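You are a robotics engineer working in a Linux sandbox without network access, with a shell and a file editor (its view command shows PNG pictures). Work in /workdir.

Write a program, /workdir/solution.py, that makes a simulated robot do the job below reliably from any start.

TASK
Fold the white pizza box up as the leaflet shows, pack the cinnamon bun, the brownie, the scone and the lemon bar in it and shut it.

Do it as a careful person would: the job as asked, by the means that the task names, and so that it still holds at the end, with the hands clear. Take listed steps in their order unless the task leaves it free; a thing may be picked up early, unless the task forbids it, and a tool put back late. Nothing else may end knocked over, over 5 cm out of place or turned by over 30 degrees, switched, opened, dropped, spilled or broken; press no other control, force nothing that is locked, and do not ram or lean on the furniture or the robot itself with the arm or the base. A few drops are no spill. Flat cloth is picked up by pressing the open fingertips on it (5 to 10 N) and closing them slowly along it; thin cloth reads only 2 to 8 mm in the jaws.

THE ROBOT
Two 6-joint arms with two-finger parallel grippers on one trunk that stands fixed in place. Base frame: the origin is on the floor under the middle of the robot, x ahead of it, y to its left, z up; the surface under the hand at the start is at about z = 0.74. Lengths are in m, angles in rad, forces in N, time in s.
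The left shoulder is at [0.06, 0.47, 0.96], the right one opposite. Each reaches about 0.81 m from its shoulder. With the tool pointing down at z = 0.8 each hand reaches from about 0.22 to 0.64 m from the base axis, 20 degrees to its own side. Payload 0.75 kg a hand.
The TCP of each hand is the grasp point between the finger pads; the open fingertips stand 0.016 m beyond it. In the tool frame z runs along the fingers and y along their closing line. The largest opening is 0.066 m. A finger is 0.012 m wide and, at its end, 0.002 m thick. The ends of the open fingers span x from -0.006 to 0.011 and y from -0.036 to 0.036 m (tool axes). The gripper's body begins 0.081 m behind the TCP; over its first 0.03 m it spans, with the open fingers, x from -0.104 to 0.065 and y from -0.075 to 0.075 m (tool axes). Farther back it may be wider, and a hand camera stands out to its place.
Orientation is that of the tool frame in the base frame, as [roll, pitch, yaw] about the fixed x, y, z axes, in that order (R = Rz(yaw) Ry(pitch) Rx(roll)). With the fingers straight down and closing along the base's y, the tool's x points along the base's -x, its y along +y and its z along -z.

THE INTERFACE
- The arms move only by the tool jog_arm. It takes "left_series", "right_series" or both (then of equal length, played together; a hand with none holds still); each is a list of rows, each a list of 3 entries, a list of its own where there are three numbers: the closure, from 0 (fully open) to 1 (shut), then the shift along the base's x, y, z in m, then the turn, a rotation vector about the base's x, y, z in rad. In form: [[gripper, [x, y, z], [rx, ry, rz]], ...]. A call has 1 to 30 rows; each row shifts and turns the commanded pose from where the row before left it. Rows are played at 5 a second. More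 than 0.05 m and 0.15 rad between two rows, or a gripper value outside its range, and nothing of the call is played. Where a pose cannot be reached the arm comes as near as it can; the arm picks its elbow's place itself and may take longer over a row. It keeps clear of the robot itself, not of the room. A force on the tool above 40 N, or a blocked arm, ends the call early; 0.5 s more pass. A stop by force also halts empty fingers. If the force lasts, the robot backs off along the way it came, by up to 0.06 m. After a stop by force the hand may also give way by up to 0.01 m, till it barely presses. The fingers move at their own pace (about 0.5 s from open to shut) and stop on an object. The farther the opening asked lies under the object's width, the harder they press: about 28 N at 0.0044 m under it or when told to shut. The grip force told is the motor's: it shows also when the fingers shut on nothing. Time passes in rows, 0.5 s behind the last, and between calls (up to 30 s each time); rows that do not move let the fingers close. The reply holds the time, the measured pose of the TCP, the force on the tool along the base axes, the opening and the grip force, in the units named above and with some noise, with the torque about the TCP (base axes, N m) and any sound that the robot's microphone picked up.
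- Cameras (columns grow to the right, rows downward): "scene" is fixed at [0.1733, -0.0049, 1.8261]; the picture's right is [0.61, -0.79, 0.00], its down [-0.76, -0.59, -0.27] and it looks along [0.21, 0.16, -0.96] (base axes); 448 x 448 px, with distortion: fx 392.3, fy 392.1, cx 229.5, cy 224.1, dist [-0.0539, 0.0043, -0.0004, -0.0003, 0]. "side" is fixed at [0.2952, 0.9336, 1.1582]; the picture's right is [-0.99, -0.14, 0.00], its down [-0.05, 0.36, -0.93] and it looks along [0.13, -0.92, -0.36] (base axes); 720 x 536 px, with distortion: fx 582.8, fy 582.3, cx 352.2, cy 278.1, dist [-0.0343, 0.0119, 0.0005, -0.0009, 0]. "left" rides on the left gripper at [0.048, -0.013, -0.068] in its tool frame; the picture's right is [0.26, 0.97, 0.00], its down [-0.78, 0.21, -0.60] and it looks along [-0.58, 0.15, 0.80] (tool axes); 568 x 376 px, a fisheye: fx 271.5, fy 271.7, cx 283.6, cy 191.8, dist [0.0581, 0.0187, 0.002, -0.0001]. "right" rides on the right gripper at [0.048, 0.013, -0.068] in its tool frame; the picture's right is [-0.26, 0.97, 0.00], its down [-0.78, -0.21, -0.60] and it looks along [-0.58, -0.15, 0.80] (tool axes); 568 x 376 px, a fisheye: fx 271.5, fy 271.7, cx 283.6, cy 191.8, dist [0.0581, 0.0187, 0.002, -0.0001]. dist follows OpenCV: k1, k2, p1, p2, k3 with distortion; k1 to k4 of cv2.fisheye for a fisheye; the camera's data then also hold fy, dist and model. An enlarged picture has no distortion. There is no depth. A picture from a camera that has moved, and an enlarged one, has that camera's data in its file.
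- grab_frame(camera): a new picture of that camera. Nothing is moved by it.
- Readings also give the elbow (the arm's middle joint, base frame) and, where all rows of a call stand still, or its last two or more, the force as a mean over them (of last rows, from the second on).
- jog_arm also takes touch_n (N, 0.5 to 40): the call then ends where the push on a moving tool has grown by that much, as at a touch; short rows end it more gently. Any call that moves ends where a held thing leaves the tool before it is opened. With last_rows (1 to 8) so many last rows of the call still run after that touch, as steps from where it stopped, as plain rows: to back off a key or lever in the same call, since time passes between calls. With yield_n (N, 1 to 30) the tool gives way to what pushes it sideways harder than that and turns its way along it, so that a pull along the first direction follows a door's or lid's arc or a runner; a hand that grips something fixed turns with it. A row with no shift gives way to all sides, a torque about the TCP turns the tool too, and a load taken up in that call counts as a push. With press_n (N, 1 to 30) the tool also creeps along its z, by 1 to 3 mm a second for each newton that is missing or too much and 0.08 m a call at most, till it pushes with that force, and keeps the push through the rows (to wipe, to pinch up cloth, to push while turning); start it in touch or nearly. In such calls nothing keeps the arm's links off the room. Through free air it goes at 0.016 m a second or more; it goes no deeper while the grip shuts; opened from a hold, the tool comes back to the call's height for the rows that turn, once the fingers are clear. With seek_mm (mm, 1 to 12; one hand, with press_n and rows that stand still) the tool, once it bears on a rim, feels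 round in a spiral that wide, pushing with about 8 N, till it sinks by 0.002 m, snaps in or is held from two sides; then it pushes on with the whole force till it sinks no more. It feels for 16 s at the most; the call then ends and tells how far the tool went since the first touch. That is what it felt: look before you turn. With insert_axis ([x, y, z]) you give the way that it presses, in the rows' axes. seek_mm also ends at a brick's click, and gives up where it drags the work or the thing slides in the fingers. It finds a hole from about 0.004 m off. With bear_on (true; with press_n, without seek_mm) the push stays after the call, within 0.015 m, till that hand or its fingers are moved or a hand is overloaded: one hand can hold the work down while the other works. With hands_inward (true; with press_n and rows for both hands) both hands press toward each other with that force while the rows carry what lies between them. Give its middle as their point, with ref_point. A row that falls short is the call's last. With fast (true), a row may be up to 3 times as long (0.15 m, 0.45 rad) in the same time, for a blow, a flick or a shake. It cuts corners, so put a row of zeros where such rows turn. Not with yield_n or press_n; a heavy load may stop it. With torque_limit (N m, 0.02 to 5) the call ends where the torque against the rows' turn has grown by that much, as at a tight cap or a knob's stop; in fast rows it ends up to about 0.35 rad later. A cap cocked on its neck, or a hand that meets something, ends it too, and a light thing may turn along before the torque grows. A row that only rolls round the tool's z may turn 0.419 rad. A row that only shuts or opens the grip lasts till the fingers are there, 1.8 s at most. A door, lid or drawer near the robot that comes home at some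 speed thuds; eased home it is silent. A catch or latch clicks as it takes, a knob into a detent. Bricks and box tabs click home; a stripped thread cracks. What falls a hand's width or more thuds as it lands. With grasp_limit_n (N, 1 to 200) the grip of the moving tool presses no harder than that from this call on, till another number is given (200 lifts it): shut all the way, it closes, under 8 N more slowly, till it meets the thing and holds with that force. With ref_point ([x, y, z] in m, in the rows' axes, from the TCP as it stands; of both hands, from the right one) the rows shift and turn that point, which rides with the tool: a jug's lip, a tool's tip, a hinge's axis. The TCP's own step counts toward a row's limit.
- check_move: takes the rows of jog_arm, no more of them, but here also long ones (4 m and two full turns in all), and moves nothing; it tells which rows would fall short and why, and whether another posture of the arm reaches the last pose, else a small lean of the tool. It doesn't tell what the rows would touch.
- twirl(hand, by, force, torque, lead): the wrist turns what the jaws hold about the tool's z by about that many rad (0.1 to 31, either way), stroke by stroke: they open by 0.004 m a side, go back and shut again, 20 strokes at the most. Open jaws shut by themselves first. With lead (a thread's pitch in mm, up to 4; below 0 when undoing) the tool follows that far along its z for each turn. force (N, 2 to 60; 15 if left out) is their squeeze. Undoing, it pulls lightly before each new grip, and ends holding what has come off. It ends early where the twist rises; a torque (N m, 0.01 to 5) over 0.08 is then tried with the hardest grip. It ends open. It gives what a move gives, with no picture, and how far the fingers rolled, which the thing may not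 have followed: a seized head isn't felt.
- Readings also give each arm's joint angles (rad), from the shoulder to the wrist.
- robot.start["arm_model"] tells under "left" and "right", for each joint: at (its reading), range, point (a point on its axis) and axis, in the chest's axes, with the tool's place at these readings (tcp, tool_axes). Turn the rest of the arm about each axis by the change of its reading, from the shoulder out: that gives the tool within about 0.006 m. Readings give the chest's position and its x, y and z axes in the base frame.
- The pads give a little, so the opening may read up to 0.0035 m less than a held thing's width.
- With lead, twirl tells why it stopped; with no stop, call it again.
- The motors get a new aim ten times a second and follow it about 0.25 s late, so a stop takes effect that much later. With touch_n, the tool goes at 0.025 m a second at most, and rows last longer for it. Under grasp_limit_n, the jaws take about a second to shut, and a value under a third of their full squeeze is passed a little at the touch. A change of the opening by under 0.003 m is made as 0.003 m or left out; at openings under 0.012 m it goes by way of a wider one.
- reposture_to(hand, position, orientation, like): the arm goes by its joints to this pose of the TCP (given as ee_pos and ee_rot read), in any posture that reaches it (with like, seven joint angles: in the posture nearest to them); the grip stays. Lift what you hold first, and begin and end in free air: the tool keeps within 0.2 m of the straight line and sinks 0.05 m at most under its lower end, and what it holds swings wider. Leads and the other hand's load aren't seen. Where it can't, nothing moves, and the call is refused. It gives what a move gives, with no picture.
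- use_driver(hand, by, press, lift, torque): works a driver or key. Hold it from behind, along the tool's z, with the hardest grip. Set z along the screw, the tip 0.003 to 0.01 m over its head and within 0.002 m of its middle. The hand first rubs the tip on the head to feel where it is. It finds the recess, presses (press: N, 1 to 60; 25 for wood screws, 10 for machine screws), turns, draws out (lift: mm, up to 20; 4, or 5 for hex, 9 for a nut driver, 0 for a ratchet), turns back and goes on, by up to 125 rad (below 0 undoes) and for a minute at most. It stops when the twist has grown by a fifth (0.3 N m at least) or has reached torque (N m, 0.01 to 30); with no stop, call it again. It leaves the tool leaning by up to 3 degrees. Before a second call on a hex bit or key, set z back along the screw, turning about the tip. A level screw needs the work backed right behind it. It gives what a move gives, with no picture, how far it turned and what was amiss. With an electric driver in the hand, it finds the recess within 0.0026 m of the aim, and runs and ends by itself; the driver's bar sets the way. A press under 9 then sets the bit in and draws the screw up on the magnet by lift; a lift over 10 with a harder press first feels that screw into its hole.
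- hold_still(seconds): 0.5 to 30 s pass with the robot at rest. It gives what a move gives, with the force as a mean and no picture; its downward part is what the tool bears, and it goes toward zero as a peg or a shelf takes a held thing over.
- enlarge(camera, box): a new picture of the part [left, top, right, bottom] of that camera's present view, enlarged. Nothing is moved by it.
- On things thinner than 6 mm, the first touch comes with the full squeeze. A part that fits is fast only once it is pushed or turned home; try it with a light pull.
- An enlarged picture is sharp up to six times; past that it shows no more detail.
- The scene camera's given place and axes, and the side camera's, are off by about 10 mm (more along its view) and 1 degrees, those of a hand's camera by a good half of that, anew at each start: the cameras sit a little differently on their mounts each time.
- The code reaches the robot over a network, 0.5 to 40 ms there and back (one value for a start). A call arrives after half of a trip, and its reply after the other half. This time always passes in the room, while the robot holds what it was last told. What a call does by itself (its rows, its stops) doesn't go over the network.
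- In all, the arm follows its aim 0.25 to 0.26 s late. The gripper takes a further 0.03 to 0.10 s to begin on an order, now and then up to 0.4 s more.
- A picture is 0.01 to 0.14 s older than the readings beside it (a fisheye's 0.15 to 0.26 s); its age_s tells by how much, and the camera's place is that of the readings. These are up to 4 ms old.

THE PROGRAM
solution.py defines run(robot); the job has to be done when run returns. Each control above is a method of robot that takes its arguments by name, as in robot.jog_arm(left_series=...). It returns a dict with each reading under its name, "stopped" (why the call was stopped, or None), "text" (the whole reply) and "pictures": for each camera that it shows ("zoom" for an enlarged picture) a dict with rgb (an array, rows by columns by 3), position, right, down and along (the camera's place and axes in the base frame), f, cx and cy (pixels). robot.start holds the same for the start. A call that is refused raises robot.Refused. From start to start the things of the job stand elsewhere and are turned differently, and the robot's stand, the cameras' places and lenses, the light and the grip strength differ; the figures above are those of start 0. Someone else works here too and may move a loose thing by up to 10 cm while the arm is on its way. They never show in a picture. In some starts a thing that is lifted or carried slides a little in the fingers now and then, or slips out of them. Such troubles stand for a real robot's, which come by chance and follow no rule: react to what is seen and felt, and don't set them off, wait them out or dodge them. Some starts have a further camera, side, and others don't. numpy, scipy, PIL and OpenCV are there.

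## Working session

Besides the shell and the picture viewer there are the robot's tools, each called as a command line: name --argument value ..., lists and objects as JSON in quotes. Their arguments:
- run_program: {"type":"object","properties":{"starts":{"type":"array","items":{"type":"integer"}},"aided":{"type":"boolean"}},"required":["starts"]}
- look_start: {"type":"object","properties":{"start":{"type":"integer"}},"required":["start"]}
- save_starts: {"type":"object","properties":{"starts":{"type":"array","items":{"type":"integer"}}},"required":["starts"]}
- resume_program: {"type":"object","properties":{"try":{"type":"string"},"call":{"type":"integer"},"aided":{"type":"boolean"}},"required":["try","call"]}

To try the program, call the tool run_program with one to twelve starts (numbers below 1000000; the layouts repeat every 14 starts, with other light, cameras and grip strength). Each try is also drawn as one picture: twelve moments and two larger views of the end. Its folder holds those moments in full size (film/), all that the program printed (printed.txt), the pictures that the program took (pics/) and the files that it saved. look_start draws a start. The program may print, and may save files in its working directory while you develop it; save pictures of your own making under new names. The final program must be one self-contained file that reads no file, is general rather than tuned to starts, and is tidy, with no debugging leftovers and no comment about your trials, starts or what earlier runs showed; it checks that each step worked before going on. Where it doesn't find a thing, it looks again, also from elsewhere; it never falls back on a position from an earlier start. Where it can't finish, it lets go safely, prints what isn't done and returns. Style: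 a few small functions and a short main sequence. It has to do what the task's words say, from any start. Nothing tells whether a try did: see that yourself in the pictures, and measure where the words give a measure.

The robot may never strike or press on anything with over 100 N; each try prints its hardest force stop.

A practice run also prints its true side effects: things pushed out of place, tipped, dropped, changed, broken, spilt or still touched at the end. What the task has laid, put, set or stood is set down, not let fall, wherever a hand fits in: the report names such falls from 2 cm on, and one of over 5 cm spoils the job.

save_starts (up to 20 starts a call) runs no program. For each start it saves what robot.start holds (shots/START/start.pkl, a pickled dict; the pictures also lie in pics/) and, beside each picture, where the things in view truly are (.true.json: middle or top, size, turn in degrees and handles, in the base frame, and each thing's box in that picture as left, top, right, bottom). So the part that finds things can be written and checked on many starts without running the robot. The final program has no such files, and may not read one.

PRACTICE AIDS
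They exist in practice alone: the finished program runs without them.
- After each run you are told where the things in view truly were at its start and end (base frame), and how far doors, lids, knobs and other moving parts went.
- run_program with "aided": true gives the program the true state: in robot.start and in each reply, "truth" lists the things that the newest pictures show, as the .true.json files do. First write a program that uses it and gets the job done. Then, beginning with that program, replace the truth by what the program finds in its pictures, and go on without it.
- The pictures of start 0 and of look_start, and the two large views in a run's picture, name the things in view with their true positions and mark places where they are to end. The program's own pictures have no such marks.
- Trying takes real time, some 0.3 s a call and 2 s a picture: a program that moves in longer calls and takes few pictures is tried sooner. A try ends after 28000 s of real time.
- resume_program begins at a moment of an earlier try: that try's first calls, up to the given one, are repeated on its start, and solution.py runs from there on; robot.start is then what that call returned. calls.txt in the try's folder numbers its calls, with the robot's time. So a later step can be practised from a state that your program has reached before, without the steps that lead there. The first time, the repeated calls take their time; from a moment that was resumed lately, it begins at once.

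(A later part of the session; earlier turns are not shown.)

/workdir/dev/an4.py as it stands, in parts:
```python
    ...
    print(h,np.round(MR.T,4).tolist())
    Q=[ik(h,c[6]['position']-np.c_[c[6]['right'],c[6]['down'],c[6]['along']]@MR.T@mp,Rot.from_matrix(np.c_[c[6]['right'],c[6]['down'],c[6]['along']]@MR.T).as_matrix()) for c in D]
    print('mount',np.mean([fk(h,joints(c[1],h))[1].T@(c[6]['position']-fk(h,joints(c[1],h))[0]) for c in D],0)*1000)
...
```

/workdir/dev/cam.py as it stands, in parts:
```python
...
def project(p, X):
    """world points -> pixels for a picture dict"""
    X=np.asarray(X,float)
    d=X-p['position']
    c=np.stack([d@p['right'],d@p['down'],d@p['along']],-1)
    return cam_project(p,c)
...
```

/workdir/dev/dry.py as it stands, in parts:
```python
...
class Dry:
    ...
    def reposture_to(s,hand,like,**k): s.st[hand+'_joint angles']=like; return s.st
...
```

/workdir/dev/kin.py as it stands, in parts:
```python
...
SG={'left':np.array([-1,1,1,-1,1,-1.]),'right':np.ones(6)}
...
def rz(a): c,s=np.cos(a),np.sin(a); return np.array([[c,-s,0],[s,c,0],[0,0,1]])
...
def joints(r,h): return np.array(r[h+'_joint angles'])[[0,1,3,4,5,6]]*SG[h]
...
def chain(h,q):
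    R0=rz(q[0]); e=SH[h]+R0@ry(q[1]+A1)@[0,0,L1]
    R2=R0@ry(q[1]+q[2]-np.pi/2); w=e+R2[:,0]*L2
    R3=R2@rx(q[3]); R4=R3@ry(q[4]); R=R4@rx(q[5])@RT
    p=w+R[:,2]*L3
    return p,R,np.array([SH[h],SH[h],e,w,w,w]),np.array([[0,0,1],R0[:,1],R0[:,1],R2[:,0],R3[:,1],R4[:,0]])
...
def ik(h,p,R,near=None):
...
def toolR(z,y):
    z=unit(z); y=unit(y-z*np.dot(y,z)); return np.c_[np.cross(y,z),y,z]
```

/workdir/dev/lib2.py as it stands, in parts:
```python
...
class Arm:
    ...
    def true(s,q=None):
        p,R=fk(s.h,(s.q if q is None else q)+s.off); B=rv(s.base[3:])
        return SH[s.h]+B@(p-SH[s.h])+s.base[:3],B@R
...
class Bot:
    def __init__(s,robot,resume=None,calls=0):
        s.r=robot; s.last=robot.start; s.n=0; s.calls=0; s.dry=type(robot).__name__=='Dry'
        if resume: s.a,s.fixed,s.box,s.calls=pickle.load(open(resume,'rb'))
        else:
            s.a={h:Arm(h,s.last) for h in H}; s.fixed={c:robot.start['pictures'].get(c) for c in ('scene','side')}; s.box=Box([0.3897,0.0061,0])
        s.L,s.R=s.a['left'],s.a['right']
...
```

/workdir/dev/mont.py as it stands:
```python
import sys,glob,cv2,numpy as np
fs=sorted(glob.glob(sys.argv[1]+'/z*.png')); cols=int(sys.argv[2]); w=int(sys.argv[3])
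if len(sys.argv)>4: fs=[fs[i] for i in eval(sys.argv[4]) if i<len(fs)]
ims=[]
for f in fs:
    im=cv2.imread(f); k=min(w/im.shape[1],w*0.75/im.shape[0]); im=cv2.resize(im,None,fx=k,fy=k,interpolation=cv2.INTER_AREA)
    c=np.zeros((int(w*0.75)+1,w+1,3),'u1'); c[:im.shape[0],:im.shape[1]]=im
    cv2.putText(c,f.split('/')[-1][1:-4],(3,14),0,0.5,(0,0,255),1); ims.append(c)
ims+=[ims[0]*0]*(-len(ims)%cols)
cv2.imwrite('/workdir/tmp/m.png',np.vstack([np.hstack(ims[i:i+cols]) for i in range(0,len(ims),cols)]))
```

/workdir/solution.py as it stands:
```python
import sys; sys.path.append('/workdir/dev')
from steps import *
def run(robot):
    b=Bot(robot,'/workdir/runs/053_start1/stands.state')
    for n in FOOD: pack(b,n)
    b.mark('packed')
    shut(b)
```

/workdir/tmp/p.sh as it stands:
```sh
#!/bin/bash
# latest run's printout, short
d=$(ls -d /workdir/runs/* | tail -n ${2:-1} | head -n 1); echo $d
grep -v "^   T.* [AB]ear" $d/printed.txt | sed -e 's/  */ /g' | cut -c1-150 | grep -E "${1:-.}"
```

resume_program --try "053_start1" --call 222 --aided true

```text
start 1: the program ran to its end; ended at 510 s after 69 calls; force stops 0; side effects: none; picture: runs/055_start1/film.png
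truly, at the start (base frame, m): white pizza box middle [0.39, 0.006, 0.741], turned 180.0 degrees; cinnamon bun middle [0.442, 0.301, 0.762], turned 17.0 degrees; white pizza box inside top [0.39, 0.004, 0.743], turned 180.0 degrees; brownie middle [0.356, 0.277, 0.761], turned 23.0 degrees; scone middle [0.328, 0.365, 0.763], turned 37.0 degrees; lemon bar middle [0.414, 0.39, 0.76], turned 102.0 degrees; white pizza box right side middle [0.287, 0.006, 0.741], turned to -0.0 degrees (shut 90.0, open 0.0); white pizza box right back ear middle [0.287, -0.101, 0.741], turned to 0.0 degrees (shut 90.0, open 0.0); white pizza box right front ear middle [0.288, 0.114, 0.741], turned to -0.0 degrees (shut 90.0, open 0.0); white pizza box back wall middle [0.389, -0.101, 0.741], turned to -0.0 degrees (shut 90.0, open 0.0); white pizza box front wall middle [0.39, 0.113, 0.741], turned to -0.0 degrees (shut 90.0, open 0.0); white pizza box wall top middle [0.39, 0.142, 0.741], turned to -0.0 degrees (shut 90.0, open 0.0); white pizza box right lid wing middle [0.298, -0.206, 0.741], turned to 0.0 degrees (shut 90.0, open 0.0); white pizza box left side middle [0.492, 0.006, 0.741], turned to -0.0 degrees (shut 90.0, open 0.0); white pizza box inner wall middle [0.39, 0.171, 0.741], turned to 0.0 degrees (shut 90.0, open 0.0); white pizza box lid middle [0.389, -0.203, 0.741], turned to 0.0 degrees (shut 90.0, open 0.0)
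truly, at the end (base frame, m): white pizza box middle [0.377, 0.023, 0.741], turned -178.0 degrees; cinnamon bun middle [0.35, -0.021, 0.755], turned 16.0 degrees; white pizza box inside top [0.377, 0.021, 0.743], turned -178.0 degrees; brownie middle [0.342, 0.045, 0.754], turned 5.0 degrees; scone middle [0.403, 0.048, 0.757], turned 37.0 degrees; lemon bar middle [0.412, -0.019, 0.753], turned 92.0 degrees; white pizza box lid middle [0.378, 0.016, 0.79], turned to 94.2 degrees (shut 90.0, open 0.0); white pizza box wall top middle [0.374, 0.102, 0.793], turned to 83.5 degrees (shut 90.0, open 0.0); white pizza box front wall middle [0.374, 0.105, 0.767], turned to 89.5 degrees (shut 90.0, open 0.0); white pizza box inner wall middle [0.375, 0.098, 0.768], turned to 96.9 degrees (shut 90.0, open 0.0); white pizza box left lid wing middle [0.449, 0.021, 0.77], turned to 92.3 degrees (shut 90.0, open 0.0); white pizza box right front ear middle [0.327, 0.1, 0.767], turned to 89.6 degrees (shut 90.0, open 0.0); white pizza box lid flap middle [0.375, 0.094, 0.767], turned to 84.1 degrees (shut 90.0, open 0.0); bun board middle [0.385, 0.333, 0.745], turned -163.0 degrees; white pizza box left side middle [0.454, 0.026, 0.767], turned to 89.6 degrees (shut 90.0, open 0.0); white pizza box right lid wing middle [0.305, 0.016, 0.77], turned to 88.0 degrees (shut 90.0, open 0.0)
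truly, parts that move: white pizza box right side turns from 90 (shut) to 0 (open) degrees: -0 at the start, -0 to 89.6 on the way, 89.6 at the end; white pizza box right back ear turns from 90 (shut) to 0 (open) degrees: 0 at the start, 0 to 89.8 on the way, 89.8 at the end; white pizza box right front ear turns from 90 (shut) to 0 (open) degrees: -0 at the start, -0 to 90.6 on the way, 89.6 at the end; white pizza box back wall turns from 90 (shut) to 0 (open) degrees: -0 at the start, -0 to 90.5 on the way, 87.6 at the end; white pizza box front wall turns from 90 (shut) to 0 (open) degrees: -0 at the start, -0 to 90.3 on the way, 89.5 at the end; white pizza box wall top turns from 90 (shut) to 0 (open) degrees: -0 at the start, -0 to 83.5 on the way, 83.5 at the end; white pizza box right lid wing turns from 90 (shut) to 0 (open) degrees: 0 at the start, 0 to 147.2 on the way, 88 at the end; white pizza box left side turns from 90 (shut) to 0 (open) degrees: -0 at the start, -0 to 89.6 on the way, 89.6 at the end
t 422.5 | l err [-2.1  1.  -0.4] F [-1  1 -2] op 66.0
grip 426.5 | l err [-2.8  0.8 -1. ] F [-1  0 -4] op 42.4
put 430.7 | l err [-1.8  1.2 -0.9] F [-1  1 -2] op 42.4
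   T8 put [383.8  23.9   0.6] back=38 flap=54 ~lid=5 
let 433.1 | l err [ 0.7 -0.9  2.9] F [ 0 -1  2] op 55.4
   T9 packed [378.   26.3   2.6] back=37 flap=54 ~lid=5 
brownie [-31.   23.2  14. ] 0
at 436.9 | l err [-5.1  1.  -1.1] F [-1  1 -2] op 66.0
grip 440.9 | l err [-5.3  2.2 -2.6] F [-1  1 -3] op 41.6
put 445.7 | l err [-2.7  0.4 -1.3] F [ 0  0 -2] op 41.3
   T11 put [378.   26.3   2.6] back=37 flap=54 ~lid=5 
let 448.2 | l err [-0.8 -0.6  2.6] F [0 0 3] op 56.4
   T12 packed [378.2  26.4   2.4] back=37 flap=54 ~lid=5 
scone [26.8 22.5 17. ] 0
MARK packed call 258
rim 458.5 | l err [-3.1  2.1 -0.1] F [  1  -2 -12] op 49.4 | r err [ 0.5 -2.   1.3] F [ 3  1 -3] op 0.0
   T13 rim [378.3  25.9   2.4] flap=54 lid=5 wingF=92 wingN=85 ~back=36 
l30 462.1 | l err [-3.5  2.3 -0.4] F [  1  -1 -12] op 49.4 | r err [ 4.  -5.4 -1.3] F [ 5  6 -1] op 0.0
MARK l30 call 263
l56 464.0 | l err [-3.2  2.5 -0.6] F [  1  -2 -11] op 49.4 | r err [ 3.9 -4.5  0.6] F [ 4  6 -2] op 0.0
   T14 l56 [378.6  26.4   2.4] back=90 flap=54 lid=55 wingF=92 wingN=86 
MARK l56 call 265
l64 467.1 | l err [ 0.3  1.1 -1.2] F [ 4 -3  0] op 49.4 | r err [ 4.1 -3.2  1.3] F [ 4  6 -2] op 0.0
   T15 l64 [378.5  26.3   2.5] back=90 flap=54 lid=63 wingF=92 wingN=86 
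MARK l64 call 269
in 469.8 | l err [-0.5  3.3 -3.6] F [  5 -10   2] op 49.4 | r err [ 4.  -7.2 -2.3] F [  0   2 -11] op 0.0
   T17 in [378.5  26.8   2.4] back=85 flap=87 lid=71 wingF=92 wingN=87 
l69 471.0 | l err [-0.8 -0.7  0.2] F [-2 -2 -6] op 49.7 | r err [ 4.6 -4.7  2.2] F [ 7 10 -7] op 0.0
   T19 l69 [378.6  26.8   2.5] back=89 flap=99 lid=68 wingF=92 wingN=87 
MARK l69 call 275
l81 472.7 | l err [-3.1 -4.6  4.8] F [-5  5  2] op 49.4 | r err [  2.   -8.8 -11.2] F [ 4  7 -4] op 0.0
   T20 l81 [377.8  23.4   2.3] back=87 flap=85 lid=94 wingF=92 
MARK l81 call 278
   T22 off [377.3  23.1   2.1] back=87 lid=94 wingF=92 wingN=87 
home 481.4 | l err [-5.   1.7 -1.7] F [  1  -1 -12] op 49.4 | r err [ 2.1 -1.5 -0.9] F [ 4  6 -2] op 0.0
   T23 home [377.3  23.2   2. ] back=87 flap=84 lid=94 rim=83 wingF=92 wingN=88 
MARK home call 283
   T24 one [377.5  23.1   2.2] flap=84 lid=94 rim=83 wingF=92 wingN=88 ~back=87 
   T25 shut [377.3  23.4   2. ] back=87 flap=84 lid=94 rim=83 wingF=92 wingN=88 
   T26 shut [377.3  23.3   2.1] flap=84 lid=94 rim=83 wingF=92 wingN=88 ~back=87
```

```bash
cd /workdir; python3 dev/mont.py runs/055_start1 4 420 "[14,15,16,17,18,19,20,21,22,25,26]"; tmp/p.sh | head -14
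```

```text
/workdir/runs/055_start1
at 389.0 | l err [-3.1 0.4 -2. ] F [-1 1 -2] op 66.0
grip 393.1 | l err [-3.5 1.1 -3.4] F [-1 0 -3] op 42.4
put 398.1 | l err [-3.2 -0.4 1. ] F [-1 1 -1] op 42.4
 T2 put [390.3 22.2 0.1] back=38 lid=5 
let 400.6 | l err [-0.4 -0.7 2.6] F [0 0 3] op 61.4
 T3 packed [383.2 23.8 0.9] back=38 lid=5 wingN=85 
cinnamon bun [-29.9 -43.4 15.1] 0
at 405.1 | l err [-2.3 -0.5 -1.2] F [-1 1 -2] op 66.0
grip 409.9 | l err [-3.2 -0. -2.4] F [ 1 0 -2] op 37.2
put 415.3 | l err [-3. 1.3 -1.7] F [ 2 -2 -2] op 37.2
 T5 put [383.1 23.9 0.7] back=38 wingF=92 ~lid=1 
let 417.6 | l err [-1.4 -0.1 1.6] F [ 0 -1 4] op 45.0
 T6 packed [383.7 23.8 0.5] back=38 lid=5 wingF=92 
```

View /workdir/tmp/m.png

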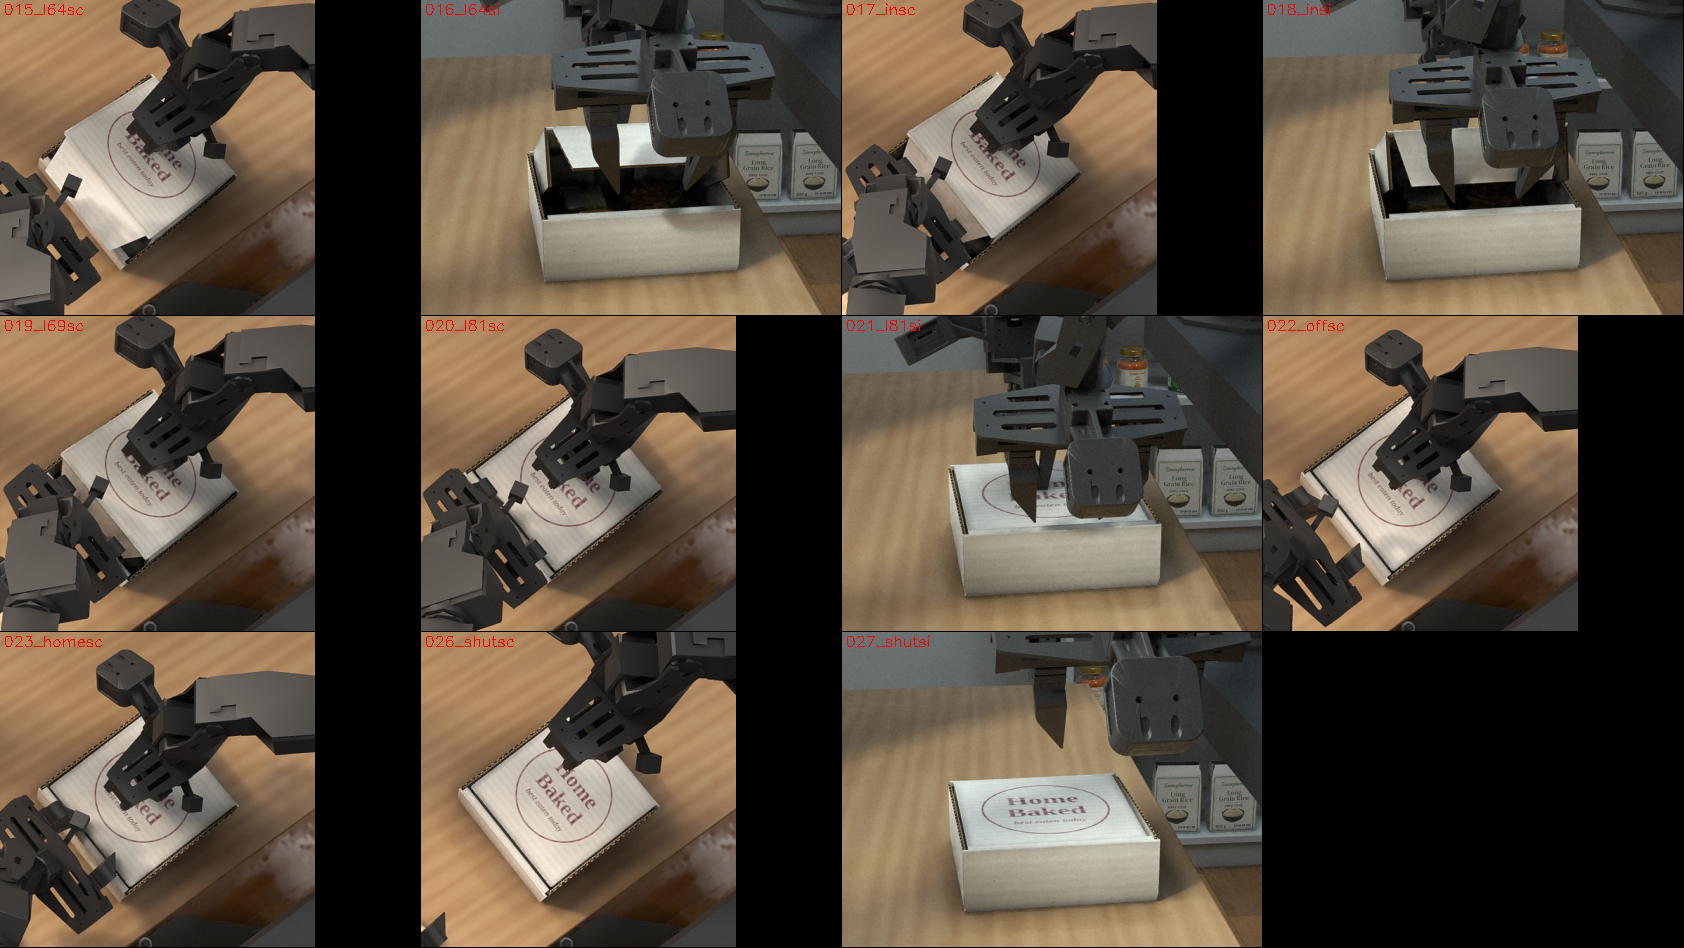

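```bash
cd /workdir; ls shots shots/1 shots/1/pics; cat dev/blank.py dev/an3.py dev/an4.py; cat runs/004_start1/solution.py; python3 - <<'E'
import pickle,cv2,numpy as np
ims=[]
for i in range(14):
    s=pickle.load(open(f'/workdir/shots/{i}/start.pkl','rb')); p=s['pictures']['scene']
    im=cv2.resize(p['rgb'][:,:,::-1],(380,380),interpolation=cv2.INTER_AREA); cv2.putText(im,str(i),(5,20),0,0.7,(0,0,255),2); ims.append(im)
    print(i,p['rgb'].shape,np.round(p['position'],2),round(p['f']),np.round(p['along'],2),list(s['pictures']),s['chest position'],s['pictures']['left']['rgb'].shape,round(s['pictures']['left']['f']))
ims+=[ims[0]*0]
cv2.imwrite('/workdir/tmp/m.png',np.vstack([np.hstack(ims[i:i+5]) for i in (0,5,10)]))
E
```

```text
shots:
0
1
10
11
12
13
2
3
4
5
6
7
8
9

shots/1:
pics
start.pkl

shots/1/pics:
000_left.json
000_left.png
000_left.true.json
000_right.json
000_right.png
000_right.true.json
000_scene.json
000_scene.png
000_scene.true.json
000_side.json
000_side.png
000_side.true.json
import numpy as np, cv2
from cam import *
from kin import *
HALF=np.array([(0,187.2),(24,187.2),(27,190.3),(57,190.3),(60,187.2),(70.8,187.2),(73.9,142),(73.9,132.6),(78.1,132.6),(78.1,81.6),(79.6,81.6),(79.6,136.9),(115.6,136.9),(125.9,117),(125.9,78.3),(127.7,78.3),(127.7,-78.3),(125.6,-78.3),(125.6,-116.5),(115.4,-136.4),(79.8,-136.4),(79.8,-81.6),(76.6,-81.6),(76.6,-132.5),(72.6,-132.5),(72.6,-138.2),(80,-140),(88.5,-145.5),(96,-153.7),(105.5,-167.5),(114.8,-185.7),(114.8,-260.2),(72.6,-277),(72.6,-284),(66.8,-284.5),(55,-325.8),(0,-325.8)])/1000
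SLOT=np.array([(23.7,71.7),(23.7,76),(60.2,76),(60.2,71.7),(23.7,71.7)])/1000
def edge_points(step=0.004,minlen=0.008):
    P=[];N=[];ID=[]
    for k,(poly,sg) in enumerate(((HALF,1),(SLOT,-1))):
        for i,(a,b) in enumerate(zip(poly[:-1],poly[1:])):
            L=np.linalg.norm(b-a)
            if L<minlen: continue
            if k==0 and i in (8,10,20,22): continue
            t=(b-a)/L; n=sg*np.array([-t[1],t[0]])
            m=max(1,int((L-0.003)/step))
            for u in (np.arange(m)+0.5)/m:
                p=a+t*(0.0015+u*(L-0.003))
                for s in (1,-1): P.append([s*p[0],p[1],0.003]); N.append([s*n[0],n[1],0]); ID.append(100*k+i)
    return np.array(P),np.array(N),np.array(ID)
def sample(im,uv):
    sh=uv.shape[:-1]; uv=uv.reshape(-1,sh[-1],2).astype('f4')
    return cv2.remap(im,uv[...,0],uv[...,1],cv2.INTER_LINEAR,borderValue=np.nan).reshape(sh+im.shape[2:])
def find_edges(blue,uv,n,reach):
    """bright -> darker step along n"""
    s=np.arange(-reach-3,reach+3.01,0.5)
    v=sample(blue,uv[:,None]+s[None,:,None]*n[:,None])
    g=v[:,:-2]-v[:,2:]; s=s[1:-1]
    g=np.nan_to_num(g)
    sc=g*np.exp(-0.5*(s/(reach*1.0))**2); sc[:,:5]=0; sc[:,-5:]=0
    k=np.clip(sc.argmax(1),5,len(s)-6); i=np.arange(len(k))
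    a,b,c=g[i,k-1],g[i,k],g[i,k+1]
    off=s[k]+0.5*np.clip(0.5*(a-c)/(a-2*b+c-1e-6),-1,1)
    inner=v[i,k+1-5]; outer=v[i,k+1+5]
    return off,np.nan_to_num(inner),np.nan_to_num(outer),b
import sys; sys.path.append('dev')
from blank import *
import pickle,glob
from scipy.optimize import least_squares
np.set_printoptions(linewidth=200,suppress=True,precision=1)
bp=np.load('dev/trueposes.npy')[1]
P,N,ID=edge_points(); Rb=rz(bp[2]); W=P@Rb.T+[bp[0],bp[1],0.74]; NW=N@Rb.T
def fit(p):
    blue=cv2.GaussianBlur(p['rgb'][...,2].astype('f4'),(0,0),0.7)
    C0=np.c_[p['right'],p['down'],p['along']]; C0=Rot.from_matrix(C0).as_matrix()
    pr=lambda x,X: cam_project(p,(X-p['position']-x[:3])@(rv(x[3:])@C0))
    white=np.percentile(blue,90)
    best=None
    # coarse search over rotation
    S=[]
    bl=cv2.GaussianBlur(np.clip((blue/white-0.6)*4,0,1),(0,0),2.5)
    for a in np.arange(-8,8.1,1):
        for b in np.arange(-8,8.1,1):
          for c in (-4,0,4):
            x=np.r_[0,0,0,C0@np.radians([a,b,c])]
            u=pr(x,W[::3]);n=pr(x,W[::3]+NW[::3]*1e-3)-u; n/=np.linalg.norm(n,axis=1)[:,None]
            v=sample(bl,np.stack([u-5*n,u+5*n],1)); S.append((np.nansum(v[:,0]-v[:,1]),x))
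    x=max(S,key=lambda s:s[0])[1]
    for reach in (14,10,6,4,3,2):
        Wv=W.copy(); side=np.sum((p['position']+x[:3]-W)*NW,1)>0
        u=pr(x,Wv);n=pr(x,Wv+NW*1e-3)-u; t=pr(x,Wv+np.cross(NW,[0,0,1])*1e-3)-u
        n2=np.c_[-t[:,1],t[:,0]]; n2*=np.sign(np.sum(n*n2,1))[:,None]; n=n2/np.linalg.norm(n2,axis=1)[:,None]
        off,inner,outer,g=find_edges(blue,u,n,reach)
        ok=(inner>0.7*white)&(inner-outer>0.12*white)&(outer>0.2*white)
        tgt=u+n*off[:,None]
        o=least_squares(lambda x:np.r_[np.sum((pr(x,Wv[ok])-tgt[ok])*n[ok],1),x[:3]*30,x[3:]*3],x,loss='cauchy',f_scale=reach/5)
        x=o.x
    r=o.fun[:-6]
    im=cv2.resize(p['rgb'][:,:,::-1],None,fx=2,fy=2)
    for q,k in zip(pr(x,W),ok):
        if np.abs(q).max()<2000: cv2.circle(im,(int(q[0]*2+.5),int(q[1]*2+.5)),1,(0,0,255) if k else (255,0,0),-1)
    return x,C0,ok.sum(),np.median(np.abs(r)),im,ID[ok],r
out=[];ims=[]
for f in sorted(glob.glob('runs/004_start1/0*_[lr]*.pkl')):
    p,e,_=pickle.load(open(f,'rb')); h='left' if 'left' in f else 'right'
    x,C0,n,r,im,ids,rs=fit(p); tp,R=pose(e['r'],h); tip=tp+0.016*R[:,2]
    dt=x[:3]+(rv(x[3:])-np.eye(3))@(tip-p['position'])
    print(f[-14:],n,'%.2f'%r,'dcam',x[:3]*1000,'rot',np.degrees(x[3:]),'rot tool',np.degrees(R.T@x[3:]),'dtip',dt*1000,'mount',R.T@(p['position']-tp)*1000)
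    out.append((h,e['r'],p['position']+x[:3],rv(x[3:])@C0,n,r,{k:v for k,v in p.items() if k!='rgb'})); ims.append(cv2.resize(im,None,fx=0.7,fy=0.7,interpolation=cv2.INTER_AREA))
pickle.dump(out,open('tmp/cal.pkl','wb'))
cv2.imwrite('tmp/m2.png',np.vstack([np.hstack(ims[0:2]),np.hstack(ims[18:20])]))
import sys; sys.path.append('dev')
from kin import *
import pickle
from scipy.optimize import least_squares
np.set_printoptions(linewidth=200,suppress=True,precision=1)
C=pickle.load(open(sys.argv[1] if len(sys.argv)>1 else 'tmp/cal.pkl','rb'))
def grav(h,q):
    p,R,P,A=chain(h,q); e,w=P[2],P[3]
    pts=[(SH[h]+e)/2,(e+w)/2,w+R[:,2]*0.1-R[:,0]*0.02]; up=[2,4,6]; ms=[0.8,0.9,0.85]
    t=np.zeros(6)
    for c,u,m in zip(pts,up,ms): t[:u]-=np.cross(A[:u],c-P[:u])[:,2]*m*9.81
    return t
for h in SH:
    s=1 if h=='right' else -1
    mp=np.array([0.048,0.013*s,-0.068]); 
    D=[c for c in C if c[0]==h and c[5]<0.3]
    MR=Rot.from_matrix([pose(c[1],h)[1].T@np.c_[c[6]['right'],c[6]['down'],c[6]['along']] for c in D]).mean().as_matrix()
    print(h,np.round(MR.T,4).tolist())
    Q=[ik(h,c[6]['position']-np.c_[c[6]['right'],c[6]['down'],c[6]['along']]@MR.T@mp,Rot.from_matrix(np.c_[c[6]['right'],c[6]['down'],c[6]['along']]@MR.T).as_matrix()) for c in D]
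    print('mount',np.mean([fk(h,joints(c[1],h))[1].T@(c[6]['position']-fk(h,joints(c[1],h))[0]) for c in D],0)*1000)
    G=[grav(h,q) for q in Q]
    def res(x,use):
        x=x*use; r=[]
        for c,q,g in zip(D,Q,G):
            p,R=fk(h,q+x[:6]+x[12:18]*g+x[18:24]*np.tanh(g/0.03)+x[30:36]*q)
            p=SH[h]+rv(x[27:30])@(p-SH[h])+x[24:27]; R=rv(x[27:30])@R
            cp=p+R@(mp+x[6:9]); cR=R@rv(x[9:12])@MR
            d=lg(c[3]@cR.T)
            r.append(np.r_[c[2]-cp+np.cross(d,p-cp),d*0.1])
        return np.array(r)
    for name,idx in (('off+mount',range(12)),('+grav',range(18)),('+backlash',[*range(12),*range(18,24)]),('+base',[*range(12),*range(24,30)]),('+gain',[*range(12),*range(30,36)]),('grav+base',[*range(18),*range(24,30)]),('all',range(36))):
        use=np.zeros(36); use[list(idx)]=1
        o=least_squares(lambda x:np.r_[res(x,use).ravel(),x*np.r_[[0.01]*6,[0.1]*3,[0.05]*3,[0.02]*12,[0.05]*12]],np.zeros(36))
        r=res(o.x,use)*1000
        print(name,'rms',np.sqrt((r**2).mean(0)),[ (o.x[i:i+6]*1000).round(1).tolist() for i in range(0,36,6) if use[i]])
        if name=='+grav': print(np.c_[r,np.array(Q)])
import sys; sys.path.append('/workdir/dev')
from lib0 import *
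def run(robot):
    b=Bot(robot); rng=np.random.default_rng(0)
    park={h:aim(h,[0.3,0.45*(1 if h=='left' else -1),1.0],0) for h in H}
    b.go(**{h:[(*park[h],0)] for h in H})
    b.zoom('scene',[0.39,-0.06,0.74],0.55)
    for h in H:
        sg=1 if h=='left' else -1
        for i in range(16):
            while True:
                tip=np.array([rng.uniform(0.3,0.48),sg*rng.uniform(-0.1,0.15),rng.uniform(0.78,0.88)])
                P,R=aim(h,tip,rng.uniform(0,45),rng.uniform(-60,60),rng.uniform(-90,90))
                q=ik(h,P,R)
                if q is not None and q[2]>0.7 and q[4]>0.4 and P[0]-R[0,2]*0.15>0.28: break
            b.go(tag='far',**{h:[(P,R,0)]}); b.show(h)
            b.go(tag='zero',**{h:[(P,R,0)]*3}); b.show(h)
            b.pic(h)
            if i<4:
                for k in range(3):
                    for d in (1,1,1,-1,-1,-1,-1,-1,-1,1,1,1):
                        P=P+np.eye(3)[k]*0.004*d
                        b.go(tag='small',**{h:[(P,R,0)]})
        b.go(**{h:[(*park[h],0)]})
    b.save()
0 (448, 448, 3) [ 0.17 -0.    1.83] 392 [ 0.21  0.16 -0.96] ['scene', 'right', 'left', 'side'] [0.0, -0.0002, 0.9601] (376, 568, 3) 272
1 (448, 448, 3) [0.27 0.28 1.8 ] 387 [ 0.13 -0.09 -0.99] ['scene', 'right', 'left', 'side'] [0.0001, -0.0001, 0.96] (376, 568, 3) 272
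2 (448, 448, 3) [ 0.19 -0.03  1.81] 380 [ 0.1   0.15 -0.98] ['scene', 'right', 'left', 'side'] [0.0003, -0.0, 0.96] (376, 568, 3) 272
3 (448, 448, 3) [0.25 0.28 1.76] 388 [ 0.15 -0.16 -0.98] ['scene', 'right', 'left', 'side'] [0.0, 0.0001, 0.9603] (376, 568, 3) 272
4 (448, 448, 3) [ 0.25 -0.31  1.7 ] 376 [ 0.18  0.34 -0.92] ['scene', 'right', 'left', 'side'] [0.0001, -0.0002, 0.96] (376, 568, 3) 272
5 (448, 448, 3) [ 0.25 -0.08  1.81] 364 [ 0.16  0.17 -0.97] ['scene', 'right', 'left', 'side'] [-0.0001, -0.0001, 0.96] (376, 568, 3) 272
6 (448, 448, 3) [ 0.13 -0.14  1.79] 398 [ 0.25  0.25 -0.94] ['scene', 'right', 'left', 'side'] [-0.0, 0.0001, 0.96] (376, 568, 3) 272
7 (448, 448, 3) [ 0.19 -0.09  1.77] 380 [ 0.17  0.14 -0.98] ['scene', 'right', 'left', 'side'] [-0.0, -0.0, 0.96] (376, 568, 3) 272
8 (448, 448, 3) [ 0.59 -0.25  1.79] 429 [-0.16  0.16 -0.97] ['scene', 'right', 'left', 'side'] [-0.0001, -0.0, 0.9598] (376, 568, 3) 272
9 (448, 448, 3) [ 0.03 -0.14  1.77] 394 [ 0.4   0.03 -0.91] ['scene', 'right', 'left', 'side'] [0.0, 0.0002, 0.9599] (376, 568, 3) 272
10 (448, 448, 3) [ 0.32 -0.    1.74] 455 [ 0.09 -0.14 -0.99] ['scene', 'right', 'left', 'side'] [0.0001, -0.0001, 0.9598] (376, 568, 3) 272
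11 (448, 448, 3) [ 0.16 -0.26  1.81] 404 [ 0.15  0.34 -0.93] ['scene', 'right', 'left', 'side'] [-0.0, -0.0, 0.9601] (376, 568, 3) 272
12 (448, 448, 3) [ 0.49 -0.06  1.79] 367 [-0.15 -0.03 -0.99] ['scene', 'right', 'left', 'side'] [0.0002, -0.0001, 0.9598] (376, 568, 3) 272
13 (448, 448, 3) [0.24 0.34 1.73] 400 [ 0.17 -0.21 -0.96] ['scene', 'right', 'left', 'side'] [0.0, 0.0, 0.96] (376, 568, 3) 272
```

View /workdir/tmp/m.png

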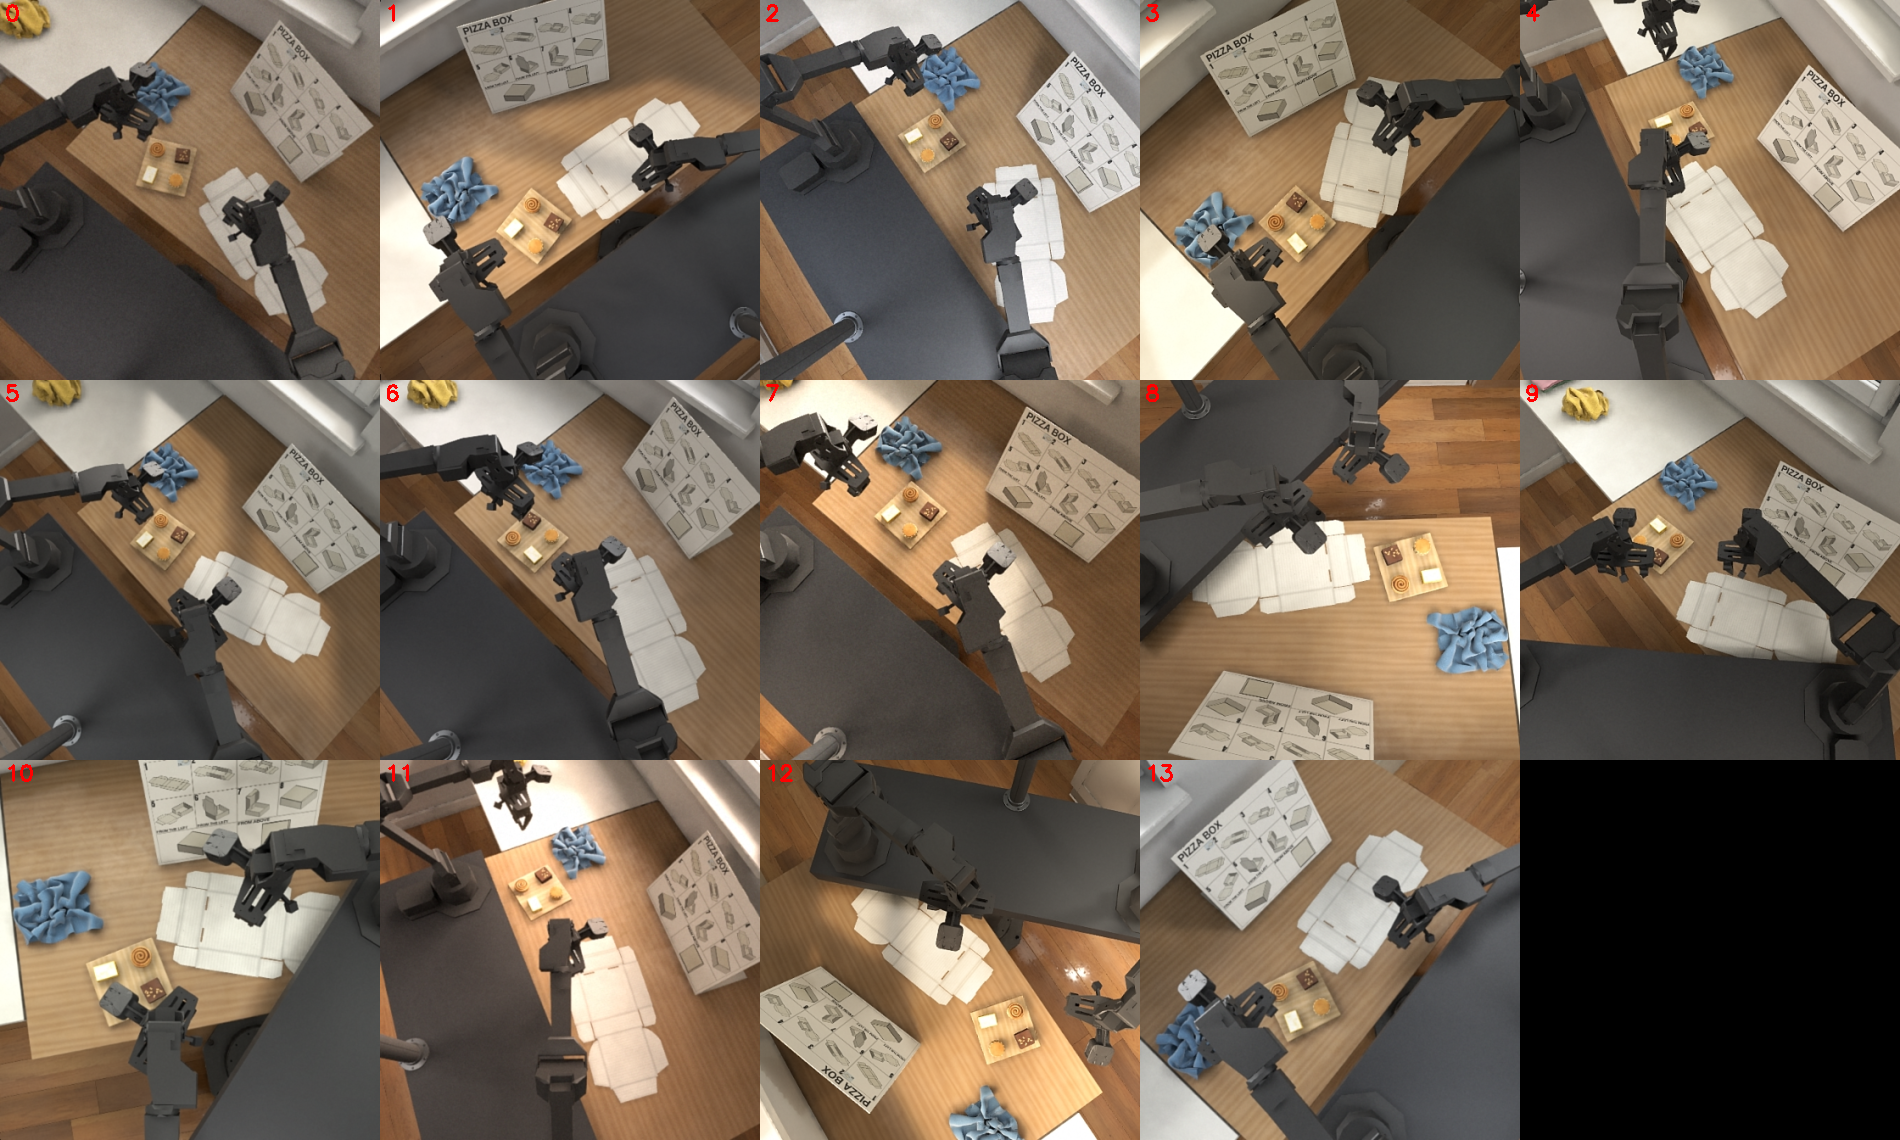

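```bash
cd /workdir; cat dev/tops.py; python3 dev/tops.py "[8,9,10,12,3,6]" "(0.39,-0.09,10)"; python3 - <<'E'
import json
for i in range(14):
    T=json.load(open(f'/workdir/shots/{i}/pics/000_scene.true.json'))
    T=T if isinstance(T,list) else T.get('things',T)
    print(i,[(t['name'][:9],t['centre'][:2],t.get('yaw')) for t in T if not t['name'].startswith('white')])
E
grep -h "slid\|shift" runs/038_start1/printed.txt runs/041_start1/printed.txt | cut -c1-160
```

```text
import sys; sys.path.append('dev')
from blank import *
import pickle
ims=[]; x0,y0,yaw=eval(sys.argv[2]); TP=np.load('dev/trueposes.npy')
for s in eval(sys.argv[1]):
    st=pickle.load(open('shots/%d/start.pkl'%s,'rb')); p=st['pictures']['scene']
    res=0.002; im=topview(p,0.74,0.1,0.8,-0.62,0.3,res)[:,:,::-1].copy()
    f=lambda x,y:(int((0.3-y)/res),int((0.8-x)/res))
    for x in np.arange(0.1,0.95,0.1):
        for y in np.arange(-0.6,0.61,0.1): cv2.circle(im,f(x,y),1,(0,0,255),-1)
    out=np.r_[HALF,HALF[::-1]*[-1,1]]
    for (a,b,c),col in (((x0,y0,np.radians(yaw)),(0,0,255)),(TP[s],(255,255,0))):
        W=out@rz(c)[:2,:2].T+[a,b]; cv2.polylines(im,[np.array([f(*w) for w in W])],True,col)
    cv2.circle(im,f(0.06,0.47),int(0.65/res),(0,255,0),1)
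    cv2.line(im,f(0.2,-0.6),f(0.2,0.6),(255,0,0))
    cv2.putText(im,str(s),(5,25),0,0.8,(0,0,255),2); ims.append(im)
cv2.imwrite('tmp/m.png',np.vstack([np.hstack(ims[i:i+3]) for i in range(0,len(ims),3)]))
0 [('cinnamon ', [0.441, 0.375], 114.0), ('brownie', [0.475, 0.293], 120.0), ('scone', [0.392, 0.254], 134.0), ('lemon bar', [0.356, 0.336], -161.0)]
1 [('cinnamon ', [0.442, 0.301], 17.0), ('brownie', [0.356, 0.277], 23.0), ('scone', [0.328, 0.365], 37.0), ('lemon bar', [0.414, 0.39], 102.0)]
2 [('cinnamon ', [0.378, 0.405], 90.0), ('brownie', [0.376, 0.316], 96.0), ('scone', [0.284, 0.315], 110.0), ('lemon bar', [0.285, 0.404], 175.0), ('bun board', [0.331, 0.36], -90.0), ('towel', [0.518, 0.535], None)]
3 [('cinnamon ', [0.485, 0.324], 89.0), ('brownie', [0.481, 0.235], 95.0), ('scone', [0.389, 0.236], 109.0), ('lemon bar', [0.392, 0.325], 174.0), ('bun board', [0.437, 0.28], -91.0)]
4 [('cinnamon ', [0.473, 0.325], 91.0), ('brownie', [0.473, 0.236], 97.0), ('scone', [0.381, 0.233], 111.0), ('lemon bar', [0.38, 0.322], 176.0), ('bun board', [0.427, 0.279], -89.0)]
5 [('cinnamon ', [0.458, 0.333], 99.0), ('brownie', [0.47, 0.245], 105.0), ('scone', [0.379, 0.229], 119.0), ('lemon bar', [0.366, 0.317], -176.0), ('bun board', [0.419, 0.281], -81.0), ('towel', [0.618, 0.485], None)]
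6 [('cinnamon ', [0.328, 0.352], -176.0), ('brownie', [0.417, 0.355], -170.0), ('scone', [0.424, 0.264], -156.0), ('lemon bar', [0.335, 0.259], -91.0), ('bun board', [0.376, 0.308], 4.0)]
7 [('cinnamon ', [0.484, 0.341], 87.0), ('brownie', [0.478, 0.252], 93.0), ('scone', [0.386, 0.256], 107.0), ('lemon bar', [0.391, 0.345], 172.0), ('bun board', [0.435, 0.298], -93.0)]
8 [('cinnamon ', [0.597, 0.025], -32.0), ('brownie', [0.522, 0.074], -26.0), ('scone', [0.57, 0.152], -12.0), ('lemon bar', [0.645, 0.104], 53.0), ('bun board', [0.583, 0.088], 148.0)]
9 [('cinnamon ', [0.576, 0.044], -36.0), ('brownie', [0.506, 0.098], -30.0), ('scone', [0.559, 0.173], -16.0), ('lemon bar', [0.631, 0.12], 49.0)]
10 [('cinnamon ', [0.512, -0.048], -34.0), ('brownie', [0.44, 0.004], -28.0), ('scone', [0.49, 0.081], -14.0), ('lemon bar', [0.563, 0.03], 51.0), ('bun board', [0.501, 0.016], 146.0)]
11 [('cinnamon ', [0.267, 0.449], -171.0), ('brownie', [0.355, 0.46], -165.0), ('scone', [0.37, 0.37], -151.0), ('lemon bar', [0.282, 0.357], -86.0), ('bun board', [0.318, 0.409], 9.0)]
12 [('cinnamon ', [0.471, 0.129], -150.0), ('brownie', [0.549, 0.171], -144.0), ('scone', [0.596, 0.092], -130.0), ('lemon bar', [0.518, 0.049], -65.0), ('bun board', [0.533, 0.111], 30.0)]
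13 [('cinnamon ', [0.468, 0.335], 66.0), ('brownie', [0.431, 0.254], 72.0), ('scone', [0.346, 0.289], 86.0), ('lemon bar', [0.382, 0.371], 151.0), ('bun board', [0.407, 0.312], -114.0)]
slid 13.2 | l err [-0.1 -1.3  2.1] F [0 0 3] op 49.9 | r err [1.3 1.4 1.8] F [0 0 3] op 49.9
   T1 slid [ 399.9 -140.7   -0.9]  
MARK slid call 7
shift 112.2 | l err [-4.   0.6 -0.5] F [-5  4  2] op 40.0 | r err [ 1.5 -1.5  0.1] F [ -2  -2 -15] op 46.0
   T18 shift [399.7 -73.   -5.6] earNb=85 sideF=1 sideN=75 
shift 116.3 | l err [ 0.3  0.7 -0.5] F [-6  4  1] op 40.0 g [-8 -2 -9] | r err [ 0.4 -2.9  0. ] F [ -2  -2 -16] op 45.8 g [-3 -3 -1]
   T17 shift [394.9 -82.2  -7.2] earFb=88 earFf=-10 earNb=87 earNf=-17 sideF=83 sideN=83 
```

View /workdir/tmp/m.png

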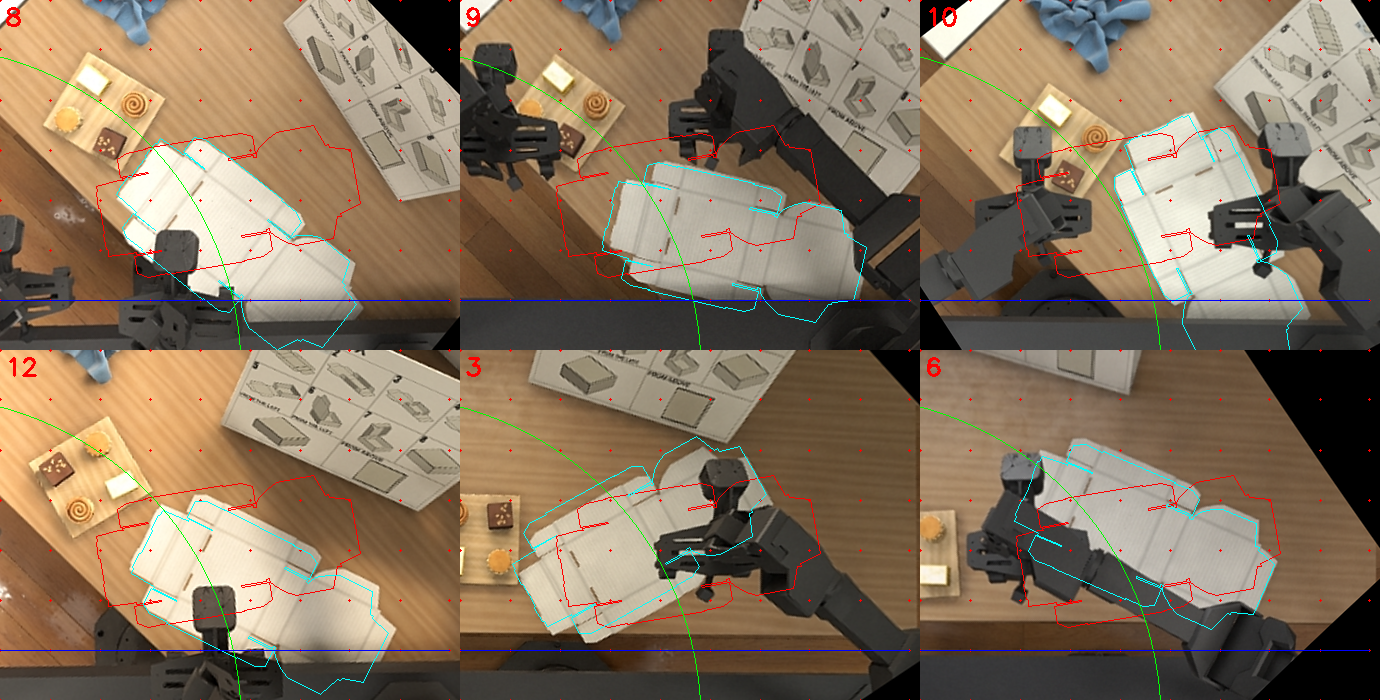

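```bash
cd /workdir; grep -l "left the tool" runs/04*/printed.txt runs/05*/printed.txt; grep -h -B1 -A1 "stopped in" runs/04[1-9]*/printed.txt runs/05*/printed.txt | cut -c1-130 | head -30
cat > solution.py <<'E'
import sys; sys.path.append('/workdir/dev')
from lib2 import *
def run(robot):
    for h,s in (('left',1),('right',-1)):
        R=toolR([0.1,0,-1],np.array([0,1.,0])); p=np.array([0.22,0.45*s,1.08]); q=ik(h,p,R)
        r=robot.reposture_to(hand=h,position=p.tolist(),orientation=Rot.from_matrix(R).as_euler('xyz').tolist(),like=np.insert(q*SG[h],2,0).tolist())
    print(r['clock'],q)
    g=robot.grab_frame(camera='scene'); p=g['pictures']['scene']; T={t['name']:t for t in g['truth']}; out=dict(scene=p,truth=g['truth'],q={h:joints(r,h) for h in H})
    B=T['white pizza box']; a=np.radians(B['yaw']-180)
    for n,X,size in (('blank',np.array(B['centre'])+rz(a)@[0,-0.07,0],0.62),('food',np.mean([T[k]['centre'] for k in ('brownie','cinnamon bun','scone','lemon bar') if k in T],0),0.4)):
        u,v=project(p,X); d=size*p['f']/np.linalg.norm(X-p['position'])/2; u,v=np.clip([u,v],d,448-d)
        out[n]=robot.enlarge(camera='scene',box=[int(x) for x in (u-d,v-d,u+d,v+d)])['pictures']['zoom']
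    pickle.dump(out,open('parked.pkl','wb'))
E
python3 -c "
import sys; sys.path.append('dev')
from kin import *
R=toolR([0.1,0,-1],np.array([0,1.,0]));print(R.round(2),ik('left',np.array([0.22,0.45,1.08]),R),chain('left',ik('left',np.array([0.22,0.45,1.08]),R))[2])"
```

```text
runs/040_start1/printed.txt
runs/054_start1/printed.txt
  >> 451.6 stopped in row 6 (left hand): the held thing left the tool; the commanded pose is now the measured one
rim 456.9 | l err [-2.9  2.1  2.2] F [  3  -4 -21] op 0.0 | r err [ 0.5 -2.2 -2.6] F [ 4  1 -3] op 0.0
[[-1.   0.   0.1]
 [ 0.   1.   0. ]
 [-0.1  0.  -1. ]] [-0.14176806 -0.72178852  2.11100535  0.01410816  1.65369235 -0.13990557] [[ 0.06        0.47        0.96      ]
 [ 0.06        0.47        0.96      ]
 [-0.0919786   0.49169122  1.22453393]
 [ 0.20012911  0.45        1.27870893]
 [ 0.20012911  0.45        1.27870893]
 [ 0.20012911  0.45        1.27870893]]
```

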